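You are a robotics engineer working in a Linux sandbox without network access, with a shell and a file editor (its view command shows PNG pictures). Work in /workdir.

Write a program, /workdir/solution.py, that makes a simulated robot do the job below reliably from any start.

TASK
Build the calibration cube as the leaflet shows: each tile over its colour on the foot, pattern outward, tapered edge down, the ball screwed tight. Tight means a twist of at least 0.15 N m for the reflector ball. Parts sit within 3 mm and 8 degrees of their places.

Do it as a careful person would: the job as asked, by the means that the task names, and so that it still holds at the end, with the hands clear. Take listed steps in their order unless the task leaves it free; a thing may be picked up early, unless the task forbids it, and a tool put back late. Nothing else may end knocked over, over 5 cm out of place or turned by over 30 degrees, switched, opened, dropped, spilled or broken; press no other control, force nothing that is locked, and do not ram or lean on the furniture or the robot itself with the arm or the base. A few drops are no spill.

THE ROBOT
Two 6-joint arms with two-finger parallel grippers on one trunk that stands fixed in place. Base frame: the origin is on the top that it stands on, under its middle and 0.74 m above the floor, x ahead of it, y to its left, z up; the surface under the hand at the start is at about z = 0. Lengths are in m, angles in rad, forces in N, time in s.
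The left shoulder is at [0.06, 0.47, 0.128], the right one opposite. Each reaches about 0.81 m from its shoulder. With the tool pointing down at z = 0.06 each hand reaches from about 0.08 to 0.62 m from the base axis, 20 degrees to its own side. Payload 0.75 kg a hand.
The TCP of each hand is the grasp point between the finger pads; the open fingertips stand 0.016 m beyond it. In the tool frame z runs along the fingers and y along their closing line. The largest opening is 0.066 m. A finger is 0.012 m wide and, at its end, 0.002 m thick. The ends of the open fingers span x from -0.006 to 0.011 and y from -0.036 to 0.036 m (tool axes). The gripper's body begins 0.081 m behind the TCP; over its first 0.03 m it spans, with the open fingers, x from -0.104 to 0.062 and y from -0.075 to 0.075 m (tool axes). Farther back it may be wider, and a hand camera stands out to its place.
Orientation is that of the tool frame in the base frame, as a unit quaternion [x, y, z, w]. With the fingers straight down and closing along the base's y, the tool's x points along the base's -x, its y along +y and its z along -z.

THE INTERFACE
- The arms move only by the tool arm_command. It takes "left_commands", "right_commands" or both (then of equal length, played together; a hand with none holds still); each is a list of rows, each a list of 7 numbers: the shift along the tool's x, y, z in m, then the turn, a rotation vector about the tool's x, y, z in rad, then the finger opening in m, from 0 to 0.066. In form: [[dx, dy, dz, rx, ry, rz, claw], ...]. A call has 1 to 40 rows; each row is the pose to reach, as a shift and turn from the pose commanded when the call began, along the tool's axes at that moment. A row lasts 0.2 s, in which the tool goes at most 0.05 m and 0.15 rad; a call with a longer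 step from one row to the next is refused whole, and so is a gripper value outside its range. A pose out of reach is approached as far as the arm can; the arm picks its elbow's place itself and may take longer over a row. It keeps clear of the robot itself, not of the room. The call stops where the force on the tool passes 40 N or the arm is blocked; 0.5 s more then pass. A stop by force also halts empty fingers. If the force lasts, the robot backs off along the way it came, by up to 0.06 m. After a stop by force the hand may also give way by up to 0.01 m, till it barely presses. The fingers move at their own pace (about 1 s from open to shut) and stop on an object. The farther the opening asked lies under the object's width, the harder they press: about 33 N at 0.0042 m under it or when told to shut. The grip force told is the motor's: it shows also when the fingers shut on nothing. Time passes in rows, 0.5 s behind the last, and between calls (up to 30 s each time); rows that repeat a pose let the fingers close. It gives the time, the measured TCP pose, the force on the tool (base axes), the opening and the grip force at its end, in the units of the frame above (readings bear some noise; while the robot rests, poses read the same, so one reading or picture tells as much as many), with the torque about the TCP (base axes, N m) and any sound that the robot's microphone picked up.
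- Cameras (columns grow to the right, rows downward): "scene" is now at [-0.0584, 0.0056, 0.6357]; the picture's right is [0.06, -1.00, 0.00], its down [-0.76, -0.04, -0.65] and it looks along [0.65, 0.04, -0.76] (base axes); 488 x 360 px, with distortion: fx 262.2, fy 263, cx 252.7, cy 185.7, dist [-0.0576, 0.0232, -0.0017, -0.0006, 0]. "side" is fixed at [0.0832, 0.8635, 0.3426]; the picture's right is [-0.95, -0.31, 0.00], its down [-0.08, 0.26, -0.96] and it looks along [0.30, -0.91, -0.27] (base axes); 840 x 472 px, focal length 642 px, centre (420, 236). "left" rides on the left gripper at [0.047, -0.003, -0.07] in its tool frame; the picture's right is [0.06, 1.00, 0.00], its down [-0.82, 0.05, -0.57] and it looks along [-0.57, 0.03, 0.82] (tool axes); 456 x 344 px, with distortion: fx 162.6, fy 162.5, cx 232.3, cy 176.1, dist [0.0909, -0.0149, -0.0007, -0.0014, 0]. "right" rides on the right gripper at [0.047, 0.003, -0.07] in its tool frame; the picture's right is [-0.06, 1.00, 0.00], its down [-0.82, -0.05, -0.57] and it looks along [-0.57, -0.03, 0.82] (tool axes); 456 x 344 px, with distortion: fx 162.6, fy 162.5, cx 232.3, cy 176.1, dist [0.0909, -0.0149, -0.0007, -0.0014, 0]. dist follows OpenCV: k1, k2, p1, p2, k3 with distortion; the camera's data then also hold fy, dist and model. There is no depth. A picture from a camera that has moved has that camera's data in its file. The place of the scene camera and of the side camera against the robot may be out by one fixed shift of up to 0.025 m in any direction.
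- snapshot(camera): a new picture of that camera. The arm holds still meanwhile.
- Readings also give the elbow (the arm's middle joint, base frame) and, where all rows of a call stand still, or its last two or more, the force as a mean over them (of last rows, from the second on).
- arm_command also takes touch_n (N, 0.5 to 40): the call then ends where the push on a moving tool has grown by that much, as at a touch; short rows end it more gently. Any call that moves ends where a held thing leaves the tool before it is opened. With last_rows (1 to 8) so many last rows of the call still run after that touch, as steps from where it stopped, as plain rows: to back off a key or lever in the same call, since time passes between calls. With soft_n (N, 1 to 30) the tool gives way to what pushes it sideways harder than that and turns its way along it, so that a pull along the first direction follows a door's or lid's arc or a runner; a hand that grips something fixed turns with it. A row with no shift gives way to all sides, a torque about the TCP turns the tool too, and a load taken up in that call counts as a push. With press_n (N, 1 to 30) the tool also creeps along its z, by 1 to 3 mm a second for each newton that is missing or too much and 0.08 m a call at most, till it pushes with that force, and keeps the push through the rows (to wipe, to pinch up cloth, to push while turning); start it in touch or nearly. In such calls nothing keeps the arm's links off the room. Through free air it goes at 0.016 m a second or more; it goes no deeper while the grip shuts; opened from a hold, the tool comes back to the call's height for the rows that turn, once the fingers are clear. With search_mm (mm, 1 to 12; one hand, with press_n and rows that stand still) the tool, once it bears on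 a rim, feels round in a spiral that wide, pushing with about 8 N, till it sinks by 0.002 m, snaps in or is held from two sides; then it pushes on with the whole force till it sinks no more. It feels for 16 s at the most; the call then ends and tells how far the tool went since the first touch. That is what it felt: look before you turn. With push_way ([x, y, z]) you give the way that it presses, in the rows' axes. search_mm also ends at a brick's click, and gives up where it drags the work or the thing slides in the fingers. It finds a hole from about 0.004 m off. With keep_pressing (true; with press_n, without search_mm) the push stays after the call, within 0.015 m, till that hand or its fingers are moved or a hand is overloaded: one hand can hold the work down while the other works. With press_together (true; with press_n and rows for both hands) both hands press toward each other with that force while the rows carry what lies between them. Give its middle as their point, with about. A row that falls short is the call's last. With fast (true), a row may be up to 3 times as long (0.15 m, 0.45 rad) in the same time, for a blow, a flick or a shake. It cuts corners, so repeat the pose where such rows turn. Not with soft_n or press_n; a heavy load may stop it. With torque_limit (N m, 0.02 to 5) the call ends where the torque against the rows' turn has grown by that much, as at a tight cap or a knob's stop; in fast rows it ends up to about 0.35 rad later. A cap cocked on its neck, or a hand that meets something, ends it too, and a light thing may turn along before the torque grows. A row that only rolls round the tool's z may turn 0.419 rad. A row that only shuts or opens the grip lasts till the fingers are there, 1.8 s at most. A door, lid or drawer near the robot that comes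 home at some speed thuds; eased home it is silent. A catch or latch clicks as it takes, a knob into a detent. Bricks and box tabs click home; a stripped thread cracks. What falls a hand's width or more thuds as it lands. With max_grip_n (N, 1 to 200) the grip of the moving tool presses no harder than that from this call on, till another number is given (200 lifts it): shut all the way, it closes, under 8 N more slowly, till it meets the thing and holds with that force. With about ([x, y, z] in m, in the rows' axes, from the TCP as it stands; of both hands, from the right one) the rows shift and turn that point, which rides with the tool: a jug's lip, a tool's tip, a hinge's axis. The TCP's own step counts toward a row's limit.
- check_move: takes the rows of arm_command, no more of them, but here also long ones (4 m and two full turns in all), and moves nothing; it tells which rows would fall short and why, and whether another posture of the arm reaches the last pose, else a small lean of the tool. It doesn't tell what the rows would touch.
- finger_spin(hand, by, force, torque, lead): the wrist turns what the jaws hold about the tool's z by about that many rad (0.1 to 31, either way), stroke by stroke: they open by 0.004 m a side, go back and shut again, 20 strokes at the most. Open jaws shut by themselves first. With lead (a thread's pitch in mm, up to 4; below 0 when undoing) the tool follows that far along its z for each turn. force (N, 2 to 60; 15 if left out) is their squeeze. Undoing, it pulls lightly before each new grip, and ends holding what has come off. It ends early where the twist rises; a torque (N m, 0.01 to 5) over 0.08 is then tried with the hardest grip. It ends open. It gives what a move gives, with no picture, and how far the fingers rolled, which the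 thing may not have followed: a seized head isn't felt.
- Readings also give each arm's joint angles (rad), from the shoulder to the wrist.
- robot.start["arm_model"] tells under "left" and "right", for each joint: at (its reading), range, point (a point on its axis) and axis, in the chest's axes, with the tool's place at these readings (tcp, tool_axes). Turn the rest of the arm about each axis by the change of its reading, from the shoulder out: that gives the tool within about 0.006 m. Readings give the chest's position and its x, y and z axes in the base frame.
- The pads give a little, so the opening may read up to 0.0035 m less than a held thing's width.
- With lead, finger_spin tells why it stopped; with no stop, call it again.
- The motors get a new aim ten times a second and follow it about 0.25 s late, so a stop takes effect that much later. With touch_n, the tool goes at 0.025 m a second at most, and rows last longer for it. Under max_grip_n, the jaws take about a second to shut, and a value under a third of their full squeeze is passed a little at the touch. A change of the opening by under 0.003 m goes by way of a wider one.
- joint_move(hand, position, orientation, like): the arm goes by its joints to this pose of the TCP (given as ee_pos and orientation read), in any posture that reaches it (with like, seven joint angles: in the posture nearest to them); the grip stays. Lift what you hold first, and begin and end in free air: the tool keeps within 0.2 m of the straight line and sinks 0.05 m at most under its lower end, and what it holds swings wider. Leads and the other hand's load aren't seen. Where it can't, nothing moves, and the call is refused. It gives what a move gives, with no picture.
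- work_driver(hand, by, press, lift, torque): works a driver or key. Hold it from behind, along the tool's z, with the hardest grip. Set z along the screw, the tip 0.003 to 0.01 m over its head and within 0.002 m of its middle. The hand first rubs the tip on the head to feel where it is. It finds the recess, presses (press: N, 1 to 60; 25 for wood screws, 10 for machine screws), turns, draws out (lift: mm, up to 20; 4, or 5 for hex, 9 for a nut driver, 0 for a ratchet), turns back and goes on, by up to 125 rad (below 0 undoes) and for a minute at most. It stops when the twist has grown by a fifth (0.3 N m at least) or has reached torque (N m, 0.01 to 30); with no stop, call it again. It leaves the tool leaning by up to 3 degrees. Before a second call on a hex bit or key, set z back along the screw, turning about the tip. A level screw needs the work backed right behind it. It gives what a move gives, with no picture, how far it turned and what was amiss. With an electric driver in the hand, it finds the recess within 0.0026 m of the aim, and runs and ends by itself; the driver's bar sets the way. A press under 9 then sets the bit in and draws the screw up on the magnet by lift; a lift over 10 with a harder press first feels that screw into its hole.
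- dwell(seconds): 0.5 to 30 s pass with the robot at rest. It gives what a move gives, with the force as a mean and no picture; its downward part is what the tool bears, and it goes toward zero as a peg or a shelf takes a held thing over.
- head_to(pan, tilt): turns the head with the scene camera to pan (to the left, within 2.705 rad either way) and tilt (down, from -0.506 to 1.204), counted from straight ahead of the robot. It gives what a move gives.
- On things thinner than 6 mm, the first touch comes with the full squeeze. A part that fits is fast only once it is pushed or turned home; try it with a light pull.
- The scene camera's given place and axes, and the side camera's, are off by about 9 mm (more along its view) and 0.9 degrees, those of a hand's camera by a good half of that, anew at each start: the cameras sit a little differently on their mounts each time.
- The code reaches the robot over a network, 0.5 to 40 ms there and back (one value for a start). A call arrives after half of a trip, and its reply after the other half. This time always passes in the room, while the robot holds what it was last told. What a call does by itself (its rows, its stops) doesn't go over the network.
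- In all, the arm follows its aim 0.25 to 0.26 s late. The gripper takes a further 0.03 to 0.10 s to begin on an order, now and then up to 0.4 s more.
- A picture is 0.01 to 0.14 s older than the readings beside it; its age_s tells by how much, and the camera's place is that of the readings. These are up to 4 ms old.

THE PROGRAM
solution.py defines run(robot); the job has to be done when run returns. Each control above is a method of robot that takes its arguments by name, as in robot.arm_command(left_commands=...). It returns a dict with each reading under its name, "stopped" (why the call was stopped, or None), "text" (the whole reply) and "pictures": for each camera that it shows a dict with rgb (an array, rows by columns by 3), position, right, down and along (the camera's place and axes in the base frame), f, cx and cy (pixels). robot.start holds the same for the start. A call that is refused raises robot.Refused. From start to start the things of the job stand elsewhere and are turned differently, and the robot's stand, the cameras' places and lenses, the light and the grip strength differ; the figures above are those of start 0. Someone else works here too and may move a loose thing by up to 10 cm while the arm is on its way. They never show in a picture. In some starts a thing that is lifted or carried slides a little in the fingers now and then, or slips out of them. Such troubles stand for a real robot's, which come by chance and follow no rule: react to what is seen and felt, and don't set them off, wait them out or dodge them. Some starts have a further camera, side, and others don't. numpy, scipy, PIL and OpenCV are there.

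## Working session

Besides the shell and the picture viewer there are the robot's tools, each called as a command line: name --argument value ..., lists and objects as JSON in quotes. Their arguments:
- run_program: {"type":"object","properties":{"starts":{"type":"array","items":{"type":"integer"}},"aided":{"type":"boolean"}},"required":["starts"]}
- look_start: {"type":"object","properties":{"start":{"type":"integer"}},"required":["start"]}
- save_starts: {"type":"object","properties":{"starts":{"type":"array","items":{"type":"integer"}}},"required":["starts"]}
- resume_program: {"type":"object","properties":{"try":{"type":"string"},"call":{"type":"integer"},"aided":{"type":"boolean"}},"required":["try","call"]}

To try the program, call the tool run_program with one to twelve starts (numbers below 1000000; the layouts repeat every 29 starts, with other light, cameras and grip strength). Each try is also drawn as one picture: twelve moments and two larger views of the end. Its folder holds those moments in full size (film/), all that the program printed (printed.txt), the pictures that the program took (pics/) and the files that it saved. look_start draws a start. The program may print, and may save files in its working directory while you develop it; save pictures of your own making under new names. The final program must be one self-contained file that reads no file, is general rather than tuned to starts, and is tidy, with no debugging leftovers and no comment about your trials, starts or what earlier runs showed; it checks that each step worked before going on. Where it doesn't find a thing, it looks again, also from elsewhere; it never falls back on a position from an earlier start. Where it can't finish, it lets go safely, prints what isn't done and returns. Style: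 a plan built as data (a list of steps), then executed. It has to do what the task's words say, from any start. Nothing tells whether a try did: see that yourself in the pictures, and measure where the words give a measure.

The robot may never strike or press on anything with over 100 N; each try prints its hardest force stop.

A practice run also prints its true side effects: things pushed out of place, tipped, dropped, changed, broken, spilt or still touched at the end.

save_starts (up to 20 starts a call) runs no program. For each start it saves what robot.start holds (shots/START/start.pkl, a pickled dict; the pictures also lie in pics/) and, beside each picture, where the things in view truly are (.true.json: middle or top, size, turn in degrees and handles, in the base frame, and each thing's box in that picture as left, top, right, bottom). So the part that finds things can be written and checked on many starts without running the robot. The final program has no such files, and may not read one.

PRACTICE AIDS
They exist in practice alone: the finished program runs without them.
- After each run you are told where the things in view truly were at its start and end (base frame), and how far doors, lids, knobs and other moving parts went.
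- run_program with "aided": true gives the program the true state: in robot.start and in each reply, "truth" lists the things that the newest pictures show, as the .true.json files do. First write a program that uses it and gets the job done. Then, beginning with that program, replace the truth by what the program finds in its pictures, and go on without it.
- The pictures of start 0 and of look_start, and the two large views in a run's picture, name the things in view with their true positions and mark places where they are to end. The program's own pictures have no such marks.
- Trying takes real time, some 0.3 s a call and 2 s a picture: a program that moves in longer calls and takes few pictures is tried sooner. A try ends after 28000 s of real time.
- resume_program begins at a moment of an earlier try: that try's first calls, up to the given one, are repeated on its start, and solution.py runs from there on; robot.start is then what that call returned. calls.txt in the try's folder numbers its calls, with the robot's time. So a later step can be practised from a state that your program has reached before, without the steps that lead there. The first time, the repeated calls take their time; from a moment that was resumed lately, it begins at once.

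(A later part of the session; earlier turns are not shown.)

```bash
cd /workdir; ls; wc -l src/*.py; cat src/60_world.py
```

```text
__pycache__
dev
pics
runs
shots
solution.py
src
src_old
src_v024
src_v025
src_v031
src_v034
src_v035
src_v038
start0
view
   91 src/10_geometry.py
  201 src/20_edges.py
  100 src/25_search.py
  115 src/30_models.py
  269 src/40_arm.py
   93 src/50_parts.py
  298 src/60_world.py
  540 src/70_job.py
   34 src/80_plan.py
 1741 total


# ---------------------------------------------------------------- what stands where

REACH = np.array([0.2, 0.0]), 0.52      # the middle of the square that the arms reach, and its half width
LOW = [box((-900, 900), (-900, 900), (0, 50))]      # loose things may stand anywhere in this layer
HEAD_TILT = 1.05
TIPS = [STILL, *(turn(0.4 * np.cos(way), 0.4 * np.sin(way)) for way in np.arange(6) * np.pi / 3)]     # of a propped part


class World:
    """Keeps track of the things on the table. Heights and directions are the table's."""

    def __init__(self, robot):
        self.robot = robot
        self.arms = [Arm(robot, "left"), Arm(robot, "right")]
        self.parts = make_parts()
        self.table = None               # its lowest and highest x and y
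        self.foot = None
        self.play = STILL               # how the frame is shifted and turned within the play of its seat
        self.eye = np.zeros(6)          # how far the scene camera's given pose is out
        self.fixtures = []              # the wall and the leaflet, as a scene

    def seat(self, part, foot=None, play=None):
        foot, play = self.foot if foot is None else foot, self.play if play is None else play
        if part.in_frame or part.model is FRAME:
            frame = self.parts["frame"].seat
            foot = foot @ frame @ play @ inv(frame)
        return foot @ part.seat

    def cube(self, foot=None, play=None):
        """The foot with what is built on it, as a scene."""
        foot = self.foot if foot is None else foot
        return [(FOOT, foot), *((part.model, self.seat(part, foot, play)) for part in self.parts.values() if part.built)]

    def loose(self, *but):
        """The loose parts and the tiles' holder, as a scene."""
        parts = self.parts.values()
        return ([(part.model, part.pose) for part in parts if part.pose is not None and part not in but]
                + [(HOLDER, part.slot) for part in parts if part.slot is not None and not (part in but and part.standing)])

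    def around(self, *but):
        """All that stands round the cube, as a scene."""
        bases = [(ARM_BASE, shift(*arm.shoulder[:2] + arm.bias[6:8])) for arm in self.arms]
        return [(TRUNK, STILL), *bases, *self.fixtures, *self.loose(*but)]

    def row(self, part):
        """A part, and those that stand in the holder with it."""
        return [other for other in self.parts.values() if other is part or (part.standing and other.standing)]

    def carrier(self, part):
        return next((arm for arm in self.arms if arm.held is part), None)

    def other(self, arm):
        return self.arms[arm is self.arms[0]]

    def follow_holder(self, tile):
        """Sets the holder's slots, and the other tiles in them, by a tile that was just measured."""
        was = inv(tile.pose if tile.slot is None else tile.slot)
        tile.slot = inv(was)
        for other in self.parts.values():
            if other.slot is not None:
                other.slot = upright(tile.pose) @ shift(0, PITCH * round((was @ other.slot)[1, 3] / PITCH), tile.rests[0][2, 3])
                if other.standing and other is not tile:
                    other.pose = other.slot

    # ------------------------------------------------------------ with the scene camera

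    def overview(self, pan=0.0):
        self.robot.head_to(pan=pan, tilt=HEAD_TILT)
        return Picture(self.robot.snapshot(camera="scene")["pictures"]["scene"])

    def scene_camera(self, picture, eye=None):
        eye = self.eye if eye is None else eye
        return shift(*eye[:3]) @ picture.stated @ turn(*eye[3:])

    def find_foot(self, picture):
        """Where the foot stands, roughly, or None."""
        camera = self.scene_camera(picture)
        for _, T in search(picture, camera, FOOT, [STILL], 2 * np.pi, *REACH)[:3]:
            result = fit(lambda x: [(picture, self.cube(inv(camera) @ nudged(T, x)), 1)], spread((10, 10, 15), (1, 1, 5)), (7, 4, 3))
            if result.good(points=20):
                return upright(T) @ turn(z=result.x[5])
        return None

    def find_fixtures(self, picture):
        """Finds the leaflet and the table's edges. The hands keep this side of the far edge, as of a wall."""
        camera = self.scene_camera(picture)
        places = np.stack(np.meshgrid(np.arange(-0.15, 0.9, 0.01), np.arange(-0.6, 0.6, 0.01), 0.0), -1)[:, :, 0]
        colours = picture.paints(picture.project(carry(inv(camera), places)))
        wooden = (has_wood_hue(colours) & (colours[..., 0] > 120)).astype(np.uint8)
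        top = places[cv2.morphologyEx(wooden, cv2.MORPH_OPEN, np.ones((7, 7))) > 0]
        self.table = top.min(0)[:2], top.max(0)[:2]
        self.fixtures = [(WALL, shift(self.table[1][0]))]
        found = search(picture, camera, LEAFLET, [turn(z=yaw * DEG) for yaw in range(-30, 31, 15)], 2 * DEG, (0.42, 0), 0.2,
                       lambda T: T[0, 3] < self.table[1][0] - 0.1)
        if found and found[0][0] > 0.6:
            T = found[0][1]
            result = fit(lambda x: [(picture, [(LEAFLET, inv(camera) @ nudged(T, x))], 1)], spread((30, 30, 1), (0.3, 0.3, 8)))
            self.fixtures.append((LEAFLET, nudged(T, result.x) if result.good() else T))

    def align_scene_camera(self, picture, seen_at):
        """Corrects the scene camera, to which the foot seemed to stand elsewhere than the hands found it."""
        start = self.eye + np.r_[self.foot[:3, 3] - seen_at[:3, 3], 0, 0, 0]
        result = fit(lambda x: [(picture, self.cube(inv(self.scene_camera(picture, x)) @ self.foot), 1)], spread(15, 0.9), (7, 4, 3), start)
        if result.good(points=20):
            self.eye = result.x

    def candidates(self, part, picture, camera, rests, area=REACH, least=0.4):
        """Poses in which a picture seems to show a loose part, the likeliest first."""
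        view = inv(camera)
        others = [(model, view @ T) for model, T in self.cube()[1:] + self.around(part) if model is not HOLDER]
        discount(picture, FOOT, view @ self.foot)

        def allowed(T):
            place = carry(T, part.middle)
            seen = carry(view, [place])
            if part.stands(T) and norm((place - self.foot[:3, 3])[:2]) < 0.085:
                return False                # the holder cannot stand in the foot
            return ((place[:2] > self.table[0]).all() and (place[:2] < self.table[1] - 0.02).all()
                    and cast(others, seen / seen[0, 2])[0][0] > seen[0, 2] + 0.01 and clearances(seen, others)[:-1].min() > 0.012)

        found = []
        for rest in rests:
            hits = search(picture, camera, part.with_holder(rest), [rest], part.period if tilt_of(rest) < 0.5 else 2 * np.pi, *area, allowed)
            found += [(likeness - 0.05 * rank, T) for rank, (likeness, T) in enumerate(hits) if likeness > least]
        return [T for _, T in sorted(found, key=lambda hit: -hit[0])]

    def survey(self, picture, parts):
        """Finds anew those of some loose parts that the scene camera does not see where they are thought to be."""
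        camera = self.scene_camera(picture)
        for part in parts:
            hits = [] if part.pose is None else match(picture, camera, part.with_holder(part.pose), [part.pose], 0.012)
            if not hits or hits[0][0] < (0.4 if part.is_tile else 0.75):
                part.pose = None
        for part in parts:
            if part.pose is None:
                part.pose = next(iter(self.candidates(part, picture, camera, part.rests[:1], least=0.55)), None)

    # ------------------------------------------------------------ with a hand's camera

    def beside(self, arm, part):
        """The other hand's fingers in a part's axes, if they hold it."""
        giver = self.carrier(part)
        if giver in (None, arm):
            return []
        return [Solid(carry(giver.grasp.tool, solid.corners), solid.paint, False) for solid in giver.fingers()[0]]

    def measure(self, arm, part, picture, guesses, doubt, reaches=(14, 7, 3)):
        """Fits a part from guesses at its pose, the likeliest first; of the best fit, gives the share of agreeing edges and the pose."""
        view, fingers = inv(arm.camera), self.beside(arm, part)
        others = [arm.fingers(), *((model, view @ place) for model, place in self.cube() + self.loose(part))]
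        merit, share, best = 0, 0, None
        for T in guesses:
            result = fit(lambda x: [(picture, [(part.with_holder(T) + fingers, view @ nudged(T, x)), *others], 1)], doubt, reaches)
            if result.agreeing[0] >= 15 and result.merit() > merit + 0.04:
                merit, share, best = result.merit(), result.share(), nudged(T, result.x)
            if merit > 0.6 and share > 0.88:
                break
        return share, best

    def locate(self, arm, part, picture, guesses, doubt, least=0.7, reaches=(14, 7, 3)):
        """Measures a loose part that lies about as guessed; tells whether it is there."""
        share, T = self.measure(arm, part, picture, guesses, doubt, reaches)
        if share >= least:
            part.pose = T
            if part.standing:
                self.follow_holder(part)
        return share >= least

    def way_round(self, arm, tile, picture, T):
        """The flip that a tile's pose needs to look as the picture shows it, and the flipped pose; None for another colour.

        A pose that was fitted wrong end up may have the tile's outline in place, or else its pattern.
        """
        at = inv(arm.camera) @ T
        others = [arm.fingers(), (self.beside(arm, tile) + HOLDER * tile.stands(T), at)]

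        def merit(way):
            slide, flip = way
            result = fit(lambda x: [(picture, [(tile.model, at @ slide @ flip @ step(x)), *others], 1)], spread(1, 0.5), (7, 3))
            return 2 * result.agreeing[0] - result.expected[0] + 12 * (flip is STILL)

        ways = [(STILL, STILL), (STILL, REVERSED), *product((STILL, shift(z=-0.007)), (UPENDED, UPENDED @ REVERSED))]
        edge_on = abs(inv(at)[0, 3]) < 0.2 * norm(at[:3, 3])
        slide, flip = max(ways[:1 if edge_on else 2 if tile.stands(T) else None], key=merit)
        errors = unlikeness(picture, [[(model, at @ slide @ flip), *others] for model in TILES.values()],
                            carry(at @ slide, tile.model[0].corners))
        return (flip, T @ slide @ flip) if list(TILES.values())[errors.argmin()] is tile.model else None

    def confirm(self, arm, part, picture, guesses, doubt, least=0.7):
        """Measures a part from rough guesses; a tile must also be of its colour, and may lie the other way round."""
        reaches = (14, 7, 3) if doubt[0] < 6 * MM else (30, 18, 10, 5, 3)
        if not part.is_tile or not guesses:
            return self.locate(arm, part, picture, guesses, doubt, least, reaches)
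        share, T = self.measure(arm, part, picture, guesses, doubt, reaches)
        flipped, giver = self.way_round(arm, part, picture, T if share > 0.3 else guesses[0]), self.carrier(part)
        if flipped and giver:
            giver.hold = giver.hold @ flipped[0]
        return bool(flipped) and self.locate(arm, part, picture, [flipped[1]], spread(3, (1, 1, 3)), least, (5, 3))

    def spot(self, arm, part):
        """Finds a part at or near the place where it is thought to be, and measures it."""
        picture, T = arm.look(), part.pose
        if self.carrier(part):
            ways = [arm.camera[:3, :2] @ way * 0.01 for way in product((0, -1, 1), repeat=2)]
            return self.confirm(arm, part, picture, [shift(*way) @ T for way in ways], spread(7, 3), least=0.5)
        sway = 1 if tilt_of(T) < 0.1 else part.sway
        rest, doubt = min(part.rests, key=lambda rest: norm(rest[2, :3] - T[2, :3])), spread((5, 5, 4), (sway, sway, 6))
        return self.confirm(arm, part, picture, [T], doubt) or self.confirm(
            arm, part, picture, self.candidates(part, picture, arm.camera, [rest], (carry(T, part.middle)[:2], 0.03))[:1], doubt)

    def identify(self, arm, part, place):
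        """Finds how a part lies at a place: flat on the table or, failing that, propped on something."""
        picture = arm.look()
        flat = self.candidates(part, picture, arm.camera, part.rests, (place[:2], 0.04), least=0.25)[:4]
        propped = [shift(*carry(T, part.middle) + 0.008 * UP) @ tip @ shift(*-carry(T, part.middle)) @ T
                   for tip, T in product(TIPS, flat)]
        found = (self.confirm(arm, part, picture, flat, spread((4, 4, 2), (0.7, 0.7, 6)), least=0.8)
                 or self.confirm(arm, part, picture, propped, spread(8, (3 * part.sway, 3 * part.sway, 9))))
        if found and part.model is LID:
            part.pose = self.lid_side(arm, picture, part.pose)
        return found

    def lid_side(self, arm, picture, T):
        """The lid's pose, turned over if need be. Its outline is alike either way up, but its boss has a dark flank."""
        boss_up = T if carry(inv(T), arm.camera[:3, 3])[2] > 0 else T @ OVERTURNED
        top, flank = (picture.sample(picture.project(carry(inv(arm.camera) @ boss_up, cylinder(radius, (z, z + 1)).corners))[None]).sum(2)
                      for radius, z in ((7, 18), (11, 11.5)))
        return boss_up if np.percentile(flank, 15) < 0.8 * np.median(top) else boss_up @ OVERTURNED

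    def check_hold(self, arm):
        """Finds how a part sits in the fingers, even if it has slid or swung; tells whether it is seen there."""
        part, T = arm.held, arm.tool @ arm.hold
        guesses = [shift(z=-slide) @ arm.tool @ PAD @ turn(y=swing * part.sway * DEG) @ inv(PAD) @ arm.hold
                   for swing in (0, 4, -4, 8, -8, 12, -12, 16, -16) for slide in (0, 0.006, 0.012)]
        share, seen = self.measure(arm, part, arm.look(), guesses, spread(2, part.sway))
        if share > 0.4 and (norm(gap(T, seen)[:3]) > 0.002 or norm(gap(T, seen)[3:]) > 3 * DEG):
            arm.hold = inv(arm.tool) @ seen
        return share > 0.4

    def standing_out(self, arm, tile, picture):
        """How far a tile stands out of the frame, or None if it is not in its grooves."""
        view, heights = inv(arm.camera), np.arange(5) * 0.008
        at, corners = view @ self.seat(tile), tile.model[0].corners
        rest = [arm.fingers(), *self.cube(view @ self.foot)]
        scenes = [*([(tile.model, at @ shift(z=height)), *rest] for height in heights), rest]
        return [*heights, None][unlikeness(picture, scenes, carry(at, np.r_[corners, corners + [0, 0, 0.012]])).argmin()]

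    def sight(self, arm, placed=None, picture=None):
        """Measures the hand, and what it holds, against the foot.

        With a part that was just placed, gives how far that is from its seat (or None if it is not seen).
        """
        picture, held = picture or arm.look(), arm.held
        frame = self.parts["frame"].built and placed is not self.parts["frame"]

        def views(x):
            at, play = inv(arm.tool @ step(x[:6]) @ arm.mount) @ foot, step(x[6:12])
            base, *built = self.cube(at, play)
            built = [thing for thing in built if not placed or thing[0] is not placed.model]
            loose = [(held.model, inv(arm.mount) @ PAD @ step(x[12:]) @ inv(PAD) @ arm.hold)] if held else []
            loose += [(placed.model, self.seat(placed, at, play) @ step(x[12:]))] if placed else []
            return [(picture, [base, *loose, *built, arm.fingers()], 1 + len(loose) + frame)]

        def guesses():
            if arm.calibrated:
                yield self.foot, spread(2, 0.7), 1, (20, 12, 7, 3)
                yield self.foot, spread(6, 2), 3, (40, 25, 14, 7, 3)
            for _, T in search(picture, arm.camera, FOOT, [STILL], 2 * np.pi, self.foot[:2, 3], 0.13)[:2]:
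                yield T, spread(15, 4), 2, (40, 25, 14, 7, 3)

        for foot, doubt, slide, reaches in guesses():
            loose = slide * spread((3, 0.5, 4), np.array([0.5, 1, 0.33]) * held.sway) if held else slide * spread((1, 1, 4), (1, 1, 2))
            result = fit(views, np.r_[doubt, spread((0.4, 0.4, 1), (0.5, 0.5, 2.5)), loose], reaches,
                         np.r_[np.zeros(6), as_step(self.play), np.zeros(6)])
            part_seen = not (held or placed) or result.good(1, 0.6, 12)
            frame_seen = frame and result.good(-1, 0.6, 15)
            foot_seen = result.good(0, 0.6) or (frame_seen and result.expected[0] < 45)
            if foot_seen and (slide > 1 or (part_seen and frame_seen == frame)):
                break
        else:
            raise Trouble("the foot is not to be seen")
        if frame and result.agreeing[-1] < 0.35 * result.expected[-1] - 3:
            raise Trouble("the frame is no longer seen in its seat")
        seen = views(result.x)[0][1][0][1]
        moved = gap(self.foot, arm.camera @ seen)
        if arm.calibrated and (norm(moved[:2]) > 0.006 or abs(moved[5]) > 2.5 * DEG):
            self.foot = upright(arm.camera @ seen)
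        arm.learn(self.foot @ inv(seen) @ inv(arm.mount))
        if arm.calibrated:
            self.foot = upright(arm.camera @ seen)
        self.play = step(result.x[6:12])
        if held and not result.good(1, 0.4, 12):
            raise Trouble(f"the {held.name} is not seen in the fingers")
        if held:
            arm.hold = PAD @ step(result.x[12:]) @ inv(PAD) @ arm.hold
        return result.x[12:] if placed and result.good(1, 0.5, 12) else None
```

```bash
cd /workdir; cat src/70_job.py src/80_plan.py
```

```text
# ---------------------------------------------------------------- choosing moves

APPROACH = 0.07                         # the hand comes to a part from this far back along its fingers
PASSING = 30                            # the cost of passing a part from hand to hand
NOTHING = (np.inf, None, None)


def cheapest(options):
    """Of some (cost, ..., ...) the one that costs least."""
    return min(options, key=lambda option: option[0], default=NOTHING)


class Planner(World):
    """Chooses arms, grasps and ways. A cost of infinity stands for what cannot be done."""

    def __init__(self, robot):
        super().__init__(robot)
        self.tried = []                 # tool poses at which a grasp was tried

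    def cost(self, arm, tool, away, opening, near=(), but=()):
        """What speaks against coming straight to a tool pose. The hand may come close to the scene `near` only."""
        first = arm.posture(away)
        last = None if first is None else arm.posture(tool, first)
        if last is None:
            return np.inf
        points = np.vstack([carry(nudged(tool, share * gap(tool, away)), hand_skin(opening)) for share in (0, 0.3, 1)])
        others = self.around(*but) + ([] if any(model is FOOT for model, _ in near) else self.cube())
        room = clearances(points, others, 0.02)[:-1]
        if room.min() < 0.001 or clearances(points, near, 0.002).min() < -0.001:
            return np.inf
        return max(arm.strain(first), arm.strain(last)) + ((0.02 - room.min()) / 0.007) ** 2

    def lowest(self, part, grasp):
        """The height over its seat to which a part held like this is lowered."""
        tips = np.vstack([solid.corners for solid in finger_model(grasp.width)])
        return max(part.guard - carry(grasp.tool, tips)[:, 2].min(), -0.003)

    def best_seat(self, arm, part, grasp):
        """The cost of the best of the turns in which a part fits its seat, and that turn."""
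        low, options = shift(z=max(self.lowest(part, grasp), 0)), []
        for spin in part.turns():
            tool = self.seat(part) @ spin @ grasp.tool
            options.append((self.cost(arm, low @ tool, shift(z=part.over) @ tool, grasp.opening, self.cube(), [part]), spin))
        return cheapest(options)

    def best_taking(self, giver, part, held):
        """The cost of the best grasp by which the other hand can take a part over and fit it, and that grasp."""
        hand = [(finger_model(held.width) + finger_model(held.opening), held.tool), (PALM, held.tool)]
        best = np.inf, None
        for rise in (0, 0.004, 0.007) if part.is_tile else (0,):
            for grasp in part.grasps(rise):
                if grasp.cost + rise / 0.002 >= best[0]:
                    break
                if part.is_tile and (grasp.tool @ giver.mount)[0, 3] * np.sign(held.tool[0, 3]) > -0.03:
                    continue            # the second hand has to see the face that the first one cannot
                points = carry(grasp.tool, np.vstack([hand_skin(grasp.width), hand_skin(grasp.opening)]))
                if (clearances(points, hand)[:2] > (0.002, 0.028)).all():
                    cost = grasp.cost + rise / 0.002 + self.best_seat(self.other(giver), part, grasp)[0]
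                    best = cheapest([best, (cost, grasp)])
        return best

    def best_meeting(self, giver, part, grasp):
        """The pose in which a held part is best offered to the other hand, or None."""
        taker = self.other(giver)
        left, right = (giver.grasp, grasp) if giver.side == "left" else (grasp, giver.grasp)
        across, up = right.tool[:3, 2] - left.tool[:3, 2], 0.02 * grasp.tool[:3, 0] - right.tool[:3, 2] - left.tool[:3, 2]
        axes = Rotation.align_vectors([across, up], np.eye(3)[1:], [1e3, 1])[0].as_matrix()
        level, best = inv(pose(carry(part.pinch.tool, (0, 0, 0)), axes)), (np.inf, None)
        for z, roll, yaw, x, y in product((0.2, 0.27), (0, 30, 60, 90), (0, 20, -20), (0.22, 0.3, 0.38), (0.16, -0.16, 0.08, -0.08, 0)):
            T = shift(x, y, z) @ turn(z=yaw * DEG) @ turn(y=-roll * DEG) @ level
            cost = 30 * (z - 0.2) + roll / 30 + 30 * max(0.16 - norm(self.foot[:2, 3] - (x, y)), 0)
            for arm, each in ((giver, giver.grasp), (taker, grasp)):
                if cost < best[0]:
                    cost += self.cost(arm, T @ each.tool, T @ each.tool @ shift(z=-APPROACH), each.opening, but=[part])
            best = cheapest([best, (cost, T)])
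        return best[1]

    def best_pick(self, part, grasps, setting):
        """The cost, arm and grasp of the best way to pick a part up, given the cost setting(arm, part, grasp) of what follows."""
        T = shift(z=max(-carry(part.pose, part.skin)[:, 2].min(), 0)) @ part.pose      # it cannot lie in the table
        best, near = NOTHING, [(part.with_holder(T), T)]
        for grasp, arm in product(grasps, self.arms):
            tool = T @ grasp.tool
            cost = grasp.cost + 4 * sum(is_near(tool, other, 15, 6) for other in self.tried)
            if cost < best[0] and tilt_of(tool @ DOWN) < 75 * DEG:
                cost += self.cost(arm, tool, tool @ shift(z=-APPROACH), grasp.opening, near, self.row(part))
                if cost < best[0]:
                    best = cheapest([best, (cost + setting(arm, part, grasp)[0], arm, grasp)])
        return best

    def choose(self, part):
        """The arm and the grasp for a loose part: one to fit it with if that can be had, else one to pass it on."""
        fallen_tile = part.is_tile and not part.standing         # from behind, its two ends look alike
        cost, arm, grasp = self.best_pick(part, [] if fallen_tile else part.grasps(), self.best_seat)
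        if cost > PASSING:
            passing, *way = self.best_pick(part, part.lifts(), self.best_taking)
            cost, arm, grasp = cheapest([(cost, arm, grasp), (passing + PASSING, *way)])
        if cost == np.inf:
            part.pose = None
            raise Trouble(f"no hand can take the {part.name} from where it lies")
        return arm, grasp

    def best_view(self, over, yaws, slant, heights, used, arms):
        """The cost, arm and tool pose of the best view down on a place: toward its x axis and unlike the views used."""
        options = []
        for arm, yaw, lean, height in product(arms, yaws, (0, 15, 30), heights):
            tool = upright(over) @ turn(z=(yaw + 180) * DEG) @ turn(y=-lean * DEG) @ shift(z=height + lean * MM) @ DOWN
            joints = arm.posture(tool)
            if joints is not None:
                sameness = sum(np.exp(-norm(gap(tool, other)[3:]) / 0.5) for other in used)
                options.append((self.cost(arm, tool, tool, WIDE) + abs(lean - slant) / 15 + 6 * sameness + 30 * height
                                + norm(joints - arm.aim) / 5 + 2 * arm.is_parked, arm, tool))
        return cheapest(options)

    def best_rest(self, arm):
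        """A tool pose that lays the held part on a free place of the table, or None."""
        part, scene, options = arm.held, self.cube() + self.around(arm.held), []
        for rest, spin, yaw, x, y in product(part.rests, part.turns()[:4], range(0, 360, 45), (0.15, 0.25, 0.35), (0.08, 0.18, 0.28)):
            T = shift(x, y * np.sign(arm.shoulder[1]), 0.003) @ turn(z=yaw * DEG) @ rest @ spin
            tool = T @ arm.grasp.tool
            if tilt_of(tool @ DOWN) < 65 * DEG:
                crowding = 0.08 - clearances(carry(T, part.skin), scene, 0.08)[:-1].min()
                options.append((self.cost(arm, tool, shift(z=0.06) @ tool, arm.grasp.opening, but=[part])
                                + (crowding / 0.01) ** 2 + 10 * abs(tilt_of(rest) - QUARTER * part.is_tile), tool))
        cost, tool = cheapest(options)[:2]
        return tool if cost < np.inf else None

    def best_way(self, arm, goal):
        """The shortest of a few ways to a posture that keeps clear of everything."""
        scene = [*self.cube(), *self.around(arm.held), *self.other(arm).bulk(), (LOW, STILL)]

        def room(joints):
            return clearances(arm.shape(joints), scene)

        def clear(way):
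            return all((room(joints) > needed).all() for start, end in zip(way, way[1:])
                       for joints in np.linspace(start, end, int(np.abs(end - start).max() / 0.06) + 2)[1:])

        needed = np.minimum(room(arm.aim), room(goal)) - 0.005
        outs = arm.ways_out(arm.aim)[int(room(arm.joints).min() < 0.02):]
        ways = [[arm.aim, *out, *back[::-1], goal] for out, back in product(outs, arm.ways_out(goal))]
        ways.sort(key=lambda way: np.linalg.norm(np.diff(way, axis=0)[:, :5], axis=1).sum())
        way = next(filter(clear, ways), None)
        if way is None:
            raise NoWay(f"the {arm.side} arm has no free way")
        return way[1:]


# ---------------------------------------------------------------- the job

NUDGES = np.array([(0, 0), (0.6, 0), (-0.3, 0.5), (-0.3, -0.5)]) * MM
NUT_GRASP = shift(z=0.0065) @ DOWN @ shift(-0.001, 0, -0.014)      # the nut almost on the wrist's axis
NUT_OPENING = 0.036
STROKE = 3.0
TIGHT = 0.21                            # N m: the task's 0.15 and a margin for the wrist's friction
AMPLE = 0.27                            # N m: with a further margin for the noise of a single reading
SCREWED_DOWN = 0.135                    # the ball's nut is lower than this when it bears on the lid


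class Job(Planner):
    """The steps of the plan, and the moves that they are made of."""

    # ------------------------------------------------------------ getting about

    def park(self, arm):
        if not arm.is_parked:
            arm.follow(self.best_way(arm, arm.parked))

    def travel(self, arm, tool):
        """Takes a hand to a pose; the other one, if it is empty, gets out of the way first."""
        if not self.other(arm).held:
            self.park(self.other(arm))
        goal = arm.posture(tool)
        if goal is None:
            raise NoWay(f"the {arm.side} arm cannot reach {tool[:3, 3].round(3)}")
        arm.follow(self.best_way(arm, goal))

    def view(self, over, yaws, slant, used, heights=(0.22,), arms=None):
        """Brings a hand's camera over a place; gives that arm, or None."""
        cost, arm, tool = self.best_view(over, yaws, slant, heights, used, arms or self.arms)
        if cost < np.inf:
            used.append(tool)
            arm.opening = WIDE
            with suppress(NoWay):
                self.travel(arm, tool)
                return arm
        return None

    def view_foot(self, facing, yaws, slant, used, arms=None):
        arm = self.view(shift(*self.foot[:3, 3]) @ turn(z=yaw_of(facing)), yaws, slant, used, arms=arms)
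        if arm is None:
            raise Trouble("no hand can be brought over the foot")
        return arm

    def stand_clear(self):
        for arm in self.arms:
            self.park(arm)

    # ------------------------------------------------------------ finding things

    def get_ready(self):
        for arm in self.arms:
            arm.follow([*arm.ways_out(arm.aim)[-1], arm.parked])
        for pan in (0, 0.4, -0.4):
            picture = self.overview(pan)
            self.foot = self.find_foot(picture)
            if self.foot is not None:
                break
        else:
            raise Trouble("the foot is not found")
        self.find_fixtures(picture)
        for arm in sorted(self.arms, key=lambda arm: norm(arm.shoulder - self.foot[:3, 3])):
            if not arm.calibrated:
                self.calibrate(arm)
                self.park(arm)
        picture = self.overview(pan)
        seen_at = self.find_foot(picture)
        if seen_at is not None:
            self.align_scene_camera(picture, seen_at)
        self.find_fixtures(picture)
        self.survey(picture, self.parts.values())
        for part in self.parts.values():
            part.slot = part.pose if part.standing else None

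    def calibrate(self, arm):
        """Looks at the foot from three sides to learn how far the arm's readings are out."""
        first = not self.other(arm).calibrated
        arm.doubt[6:8, 6:8] += np.eye(2) * 0.03 ** 2 * first
        used, pictures = [], []
        for _ in range(3):
            self.view_foot(self.foot, range(0, 360, 30), 0, used, [arm])
            pictures.append(arm.look())
            arm.find_mount(pictures)
            self.sight(arm, picture=pictures[-1])
        if first:
            self.foot = shift(*-arm.bias[6:8]) @ self.foot
            arm.bias[6:8] = 0
        arm.calibrated = True

    def leads(self, part):
        """Poses in which a part seems to lie: as the scene camera sees the table, and then as the hands do from all round."""
        for pan in (0, 0.6, -0.6):
            self.stand_clear()
            picture = self.overview(pan)
            foot = self.find_foot(picture)
            if foot is not None and not is_near(self.foot, foot, 20, 10):
                self.foot = foot
            if not pan:
                self.survey(picture, [other for other in self.parts.values() if other is not part and other.pose is not None])
            yield from self.candidates(part, picture, self.scene_camera(picture), part.rests)[:4]
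        for arm, swing in product(self.arms, (0.5, 1.0, 1.5)):
            self.travel(arm, arm.tool_at(arm.parked + np.r_[np.sign(arm.shoulder[1]) * (swing + 0.18), 0, 0, 0, 0, -arm.parked[5]]))
            yield from self.candidates(part, arm.look(), arm.camera, part.rests, (carry(arm.camera, (0, 0, 0.4))[:2], 0.25))[:2]

    def seek(self, part):
        """Follows up each lead to a part with a close look, until it is found."""
        examined = []
        for T in self.leads(part):
            place, used = carry(T, part.middle), []
            if any(norm(place - other) < 0.025 for other in examined):
                continue
            examined.append(place)
            outward = place - self.foot[:3, 3]
            facing, yaws = np.arctan2(outward[1], outward[0]), range(-60, 61, 30) if norm(outward) < 0.12 else range(0, 360, 30)
            if part.stands(T):
                facing, yaws = yaw_of(T), (0, 30, 150, 180, 210, 330)       # not edge on
            for _ in range(2 if len(examined) == 1 else 1):
                arm = self.view(shift(*place) @ turn(z=facing), yaws, 15, used, (0.1, 0.15, 0.21))
                if arm and self.identify(arm, part, place):
                    return
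        part.near_seat = True
        raise Trouble(f"the {part.name} is not found")

    # ------------------------------------------------------------ picking up and putting down

    def approach(self, arm, part, grasp):
        """Brings a hand before a part and looks at it; tells whether it lies as the grasp was planned for."""
        planned, arm.opening = part.pose, grasp.opening
        self.travel(arm, planned @ grasp.tool @ shift(z=-APPROACH))
        if not self.spot(arm, part):
            self.tried.append(planned @ grasp.tool)
            part.pose = None
            return False
        part.pose = min((part.pose @ spin for spin in part.turns()), key=lambda T: norm(gap(planned, T)[3:]))
        moved = gap(planned, part.pose)
        return norm(moved[:3]) < (0.03 if self.carrier(part) else 0.015) and norm(moved[3:]) < 15 * DEG

    def settle(self, arm, tool):
        for _ in range(4):
            arm.glide(tool, back=-tool[:3, 2])
            miss = norm(gap(tool, arm.tool)[:3] / (1, 1, 1.5))
            if miss < 1.5 * MM:
                return
        if miss > 3 * MM:
            raise Trouble(f"the {arm.side} hand does not get to its place")

    def take(self, arm, part, grasp):
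        """Closes in on a part, measuring it on the way, and shuts the fingers on it."""
        self.tried.append(part.pose @ grasp.tool)
        arm.grasp = grasp
        for back, doubt in ((0.04, spread(2, 0.7)), (0.012, spread(1.5, 0.5))):
            tool = part.pose @ grasp.tool
            arm.glide(tool @ shift(z=-back), back=-tool[:3, 2])
            if not self.locate(arm, part, arm.look(), [part.pose], doubt, least=0.45):
                part.pose = None
                raise Trouble(f"the {part.name} is no longer before the fingers")
        tool = part.pose @ grasp.tool
        self.settle(arm, tool)
        if grasp.passing:
            arm.glide(tool @ shift(z=0.002), free=False)
        off = as_step(inv(tool) @ arm.tool)
        arm.grip(0, max_grip_n=200)
        part.pose = None
        if abs(arm.width - grasp.width) > 0.003:
            arm.grip(grasp.opening)
            raise Trouble(f"the fingers did not shut on the {part.name} as they should")
        arm.held, arm.grasp = part, replace(grasp, tool=grasp.tool @ step(off * [1, 0, 1, 0, 1, 0]))

    def fetch(self, part):
        """Goes to a part, wherever it is by then, and picks it up; gives the arm that holds it."""
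        for _ in range(6):
            if part.pose is None:
                self.seek(part)
            arm, grasp = self.choose(part)
            if self.approach(arm, part, grasp):
                self.take(arm, part, grasp)
                arm.glide(shift(z=0.025) @ arm.tool, free=False)
                arm.go(shift(z=0.035) @ arm.tool, pace=0.012)
                return arm
        raise Trouble(f"the {part.name} is not where it seems to be")

    def hand_over(self, giver):
        """Passes a part to the other hand, which takes it as it is to be fitted; gives that arm."""
        part, taker = giver.held, self.other(giver)
        for _ in range(3):
            grasp = self.best_taking(giver, part, giver.grasp)[1]
            meeting = grasp and self.best_meeting(giver, part, grasp)
            if meeting is None:
                break
            self.travel(giver, meeting @ giver.grasp.tool)
            if not self.check_hold(giver):
                break
            part.pose = giver.tool @ giver.hold
            if self.approach(taker, part, grasp):
                self.take(taker, part, grasp)
                self.let_go(giver)
                return taker
            part.pose = None
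        self.set_down(giver)
        raise Trouble(f"the {part.name} cannot be passed to the other hand")

    def let_go(self, arm):
        arm.held = None
        arm.grip(arm.grasp.opening)
        arm.glide(arm.tool @ shift(z=-0.03), free=False)
        arm.follow(arm.ways_out(arm.aim)[1], pace=0.012)

    def set_down(self, arm):
        tool = self.best_rest(arm)
        if tool is None:
            raise Trouble(f"there is no free place for the {arm.held.name}")
        self.travel(arm, shift(z=0.06) @ tool)
        arm.held.near_seat = False
        arm.go(tool, pace=0.005)
        self.let_go(arm)

    # ------------------------------------------------------------ fitting

    def bring(self, arm, spin, height, nudge=(0, 0), free=True):
        """Brings the held part to a height over its seat; gives where it is then seen, from that seat."""
        part = arm.held
        arm.glide(shift(*nudge, height) @ self.seat(part) @ spin @ arm.grasp.tool, free)
        self.sight(arm)
        miss = gap(self.seat(part) @ spin, arm.tool @ arm.hold)
        if norm(miss[:2]) > 0.015:
            raise Trouble(f"the {part.name} is not over its seat")
        return miss

    def thread(self, arm, spin, rim, floor):
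        """Lines the held part up just over a rim and lowers it past that, down to about `floor`.

        Where it comes to rest on the way, it is slid toward its seat's middle under a light push.
        """
        for offset in NUDGES:
            for _ in range(3):
                miss = self.bring(arm, spin, rim + 0.005, offset)
                if norm(miss[:2] - offset) < 0.8 * MM:
                    break
            height, nudge, stalls = min(miss[2], rim + 0.003), offset, 0
            while stalls < 5:
                miss = self.bring(arm, spin, max(height - 0.007, floor()), nudge, free=False)
                if miss[2] < floor() + 0.0045 and (miss[2] < rim - 0.002 or norm(miss[:2]) < 1.3 * MM):
                    return
                if miss[2] > height - 0.0015 or abs(miss[2] - rim) < 0.0012:
                    nudge, stalls = nudge + offset - miss[:2], stalls + 1
                height = min(miss[2], height)
        raise Trouble(f"the {arm.held.name} does not go in")

    def insert(self, arm, part):
        for _ in range(3):
            cost, spin = self.best_seat(arm, part, arm.grasp)
            if cost == np.inf:
                raise Trouble(f"the {part.name} cannot be brought to its seat as it is held")
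            planned = self.foot
            self.travel(arm, shift(z=part.over) @ self.seat(part) @ spin @ arm.grasp.tool)
            part.near_seat = True
            self.sight(arm)
            if norm(gap(planned, self.foot)[:3]) < 0.01:
                break
        for height in np.arange(part.over - 0.01, part.rims[0] + 0.012, -0.04):
            self.bring(arm, spin, height)
        for rim, lower in zip(part.rims, part.rims[1:]):
            self.thread(arm, spin, rim, lambda: lower + 0.005)
        self.thread(arm, spin, part.rims[-1], lambda: self.lowest(part, arm.grasp))

    def is_seated(self, part):
        """Looks whether a part sits as it should; a tile is looked at from the outside."""
        used = []
        for _ in range(2):
            arm = self.view_foot(self.seat(part), range(-60, 61, 30) if part.is_tile else range(0, 360, 30), 30, used)
            picture = arm.look()
            off = self.sight(arm, part, picture)
            if part.is_tile:
                part.built = self.standing_out(arm, part, picture) == 0
            else:
                part.built = off is not None and norm(off[:3]) < 2.5 * MM and norm((off + as_step(self.play))[3:]) < 5 * DEG
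            if part.built:
                return True
        part.near_seat = False
        if not part.is_tile:                # it may be caught on the rod
            guesses = [self.seat(part) @ shift(z=height) @ tip @ turn(z=yaw)
                       for tip, height, yaw in product(TIPS, part.rims, np.arange(0, part.period - DEG, 22.5 * DEG))]
            self.confirm(arm, part, picture, guesses, spread((3, 3, 6), (2 * part.sway, 2 * part.sway, 8)))
        return False

    def mount(self, name):
        """Fits a part, beginning from whatever state it is in."""
        part = self.parts[name]
        arm = self.carrier(part)
        if arm is None and part.near_seat and self.is_seated(part):
            return
        arm = arm or self.fetch(part)
        if arm.grasp.failures > 1 or not self.check_hold(arm):
            self.set_down(arm)
            raise Trouble(f"the {name} has to be taken anew")
        if arm.grasp.passing or self.best_seat(arm, part, arm.grasp)[0] == np.inf:
            arm = self.hand_over(arm)
        self.insert(arm, part)
        self.let_go(arm)
        if not self.is_seated(part):
            raise Trouble(f"the {name} is not seen in its seat")

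    # ------------------------------------------------------------ screwing

    def screwing_pose(self, arm, ball):
        """The tool round the ball's nut, with the wrist wound back for a stroke."""
        for yaw in (0, np.pi):
            joints = arm.posture(self.seat(ball) @ turn(z=yaw) @ NUT_GRASP)
            if joints is not None:
                return self.seat(ball) @ turn(z=yaw + arm.sense * joints[5] + STROKE / 2) @ NUT_GRASP
        raise Trouble(f"the {arm.side} hand does not reach the ball from above")

    def follow_ball(self, arm, ball):
        off = self.sight(arm, ball)
        if off is None or norm(off[:2]) > 2.5 * MM:
            raise Trouble("the ball is not seen on the rod")
        ball.seat = ball.seat @ shift(z=off[2])

    def tighten(self):
        ball, options = self.parts["ball"], []
        for arm in self.arms:
            with suppress(Trouble):
                sweep = [self.screwing_pose(arm, ball) @ turn(z=angle) for angle in np.linspace(0, STROKE, 5)]
                options.append((max(self.cost(arm, T, shift(z=0.035) @ T, NUT_OPENING, self.cube()) for T in sweep), arm, sweep[0]))
        cost, arm, tool = cheapest(options)
        if cost == np.inf:
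            raise Trouble("no hand reaches the ball from above")
        arm.opening, arm.grasp = NUT_OPENING, replace(ball.pinch, tool=NUT_GRASP, opening=NUT_OPENING)
        self.travel(arm, arm.drawn_back(tool, 0.015, 0.055))
        self.follow_ball(arm, ball)
        arm.glide(shift(z=0.035) @ self.screwing_pose(arm, ball))
        for _ in range(25):
            self.follow_ball(arm, ball)
            self.settle(arm, self.screwing_pose(arm, ball))
            arm.grip(0, max_grip_n=200)
            if abs(arm.width - arm.grasp.width) > 0.003:
                raise Trouble("the fingers did not shut on the ball's nut")
            arm.go(shift(z=-0.005) @ arm.tool_at(arm.aim))
            start = arm.aim[5]
            stopped = arm.roll(STROKE, torque_limit=0.2)
            if stopped and ball.seat[2, 3] > SCREWED_DOWN:
                arm.roll(-1)                # it binds too early: ease it back
            elif stopped and self.wind_up(arm):
                self.let_go(arm)
                self.follow_ball(arm, ball)
                return
            arm.grip(NUT_OPENING)
            arm.roll(arm.sense * (start - arm.aim[5]))
        raise Trouble("the ball does not get tight")

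    def wind_up(self, arm):
        """Bears down, so that the foot stays put, and turns on bit by bit till the twist is enough."""
        arm.go(shift(z=-0.01) @ arm.tool)
        twists = []
        for _ in range(30):
            arm.roll(0.04, rest=3)
            twists.append(arm.reply[arm.side + "_torque"][2])
            if twists[-1] > AMPLE:
                return True
        return np.mean(sorted(twists)[-4:]) > TIGHT

    # ------------------------------------------------------------ after trouble

    def recover(self):
        """Lets things come to rest, and brings the hands out of whatever they were at."""
        reply = self.robot.dwell(seconds=1)
        for arm in sorted(self.arms, key=lambda arm: arm.held is not None):
            arm.note(reply)
            if arm.held:
                arm.held.pose = None
                arm.grasp.failures += 1
            if arm.has_lost:
                arm.held.near_seat = norm(gap(self.seat(arm.held), arm.tool @ arm.hold)[:2]) < 0.08
                arm.held = None
            if not arm.is_parked:
                with suppress(Trouble):
                    if not arm.held and arm.opening == 0:
                        arm.grip(arm.grasp.opening)
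                    arm.go(shift(z=0.05) @ arm.tool if arm.held else arm.tool @ shift(z=-0.05), pace=0.005)

    def give_up(self):
        for arm in self.arms:
            with suppress(Trouble):
                if arm.held:
                    self.set_down(arm)
            with suppress(Trouble):
                if self.foot is not None:
                    self.park(arm)


# ---------------------------------------------------------------- the plan

PLAN = [
    ("find the parts", Job.get_ready),
    ("put the frame on the foot", Job.mount, "frame"),
    ("slide the green tile in", Job.mount, "green tile"),
    ("slide the red tile in", Job.mount, "red tile"),
    ("slide the yellow tile in", Job.mount, "yellow tile"),
    ("slide the blue tile in", Job.mount, "blue tile"),
    ("put the lid on", Job.mount, "lid"),
    ("set the ball on the rod", Job.mount, "ball"),
    ("screw the ball tight", Job.tighten),
    ("take the hands away", Job.stand_clear),
]
ATTEMPTS = 6


def run(robot):
    job = Job(robot)
    for done, (title, action, *arguments) in enumerate(PLAN):
        for _ in range(ATTEMPTS):
            try:
                action(job, *arguments)
                break
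            except (Trouble, robot.Refused) as trouble:
                print(f"Could not {title}: {trouble}.")
                job.recover()
        else:
            job.give_up()
            print("Not done:", "; ".join(entry[0] for entry in PLAN[done:]))
            return
    print("The cube is built.")
```

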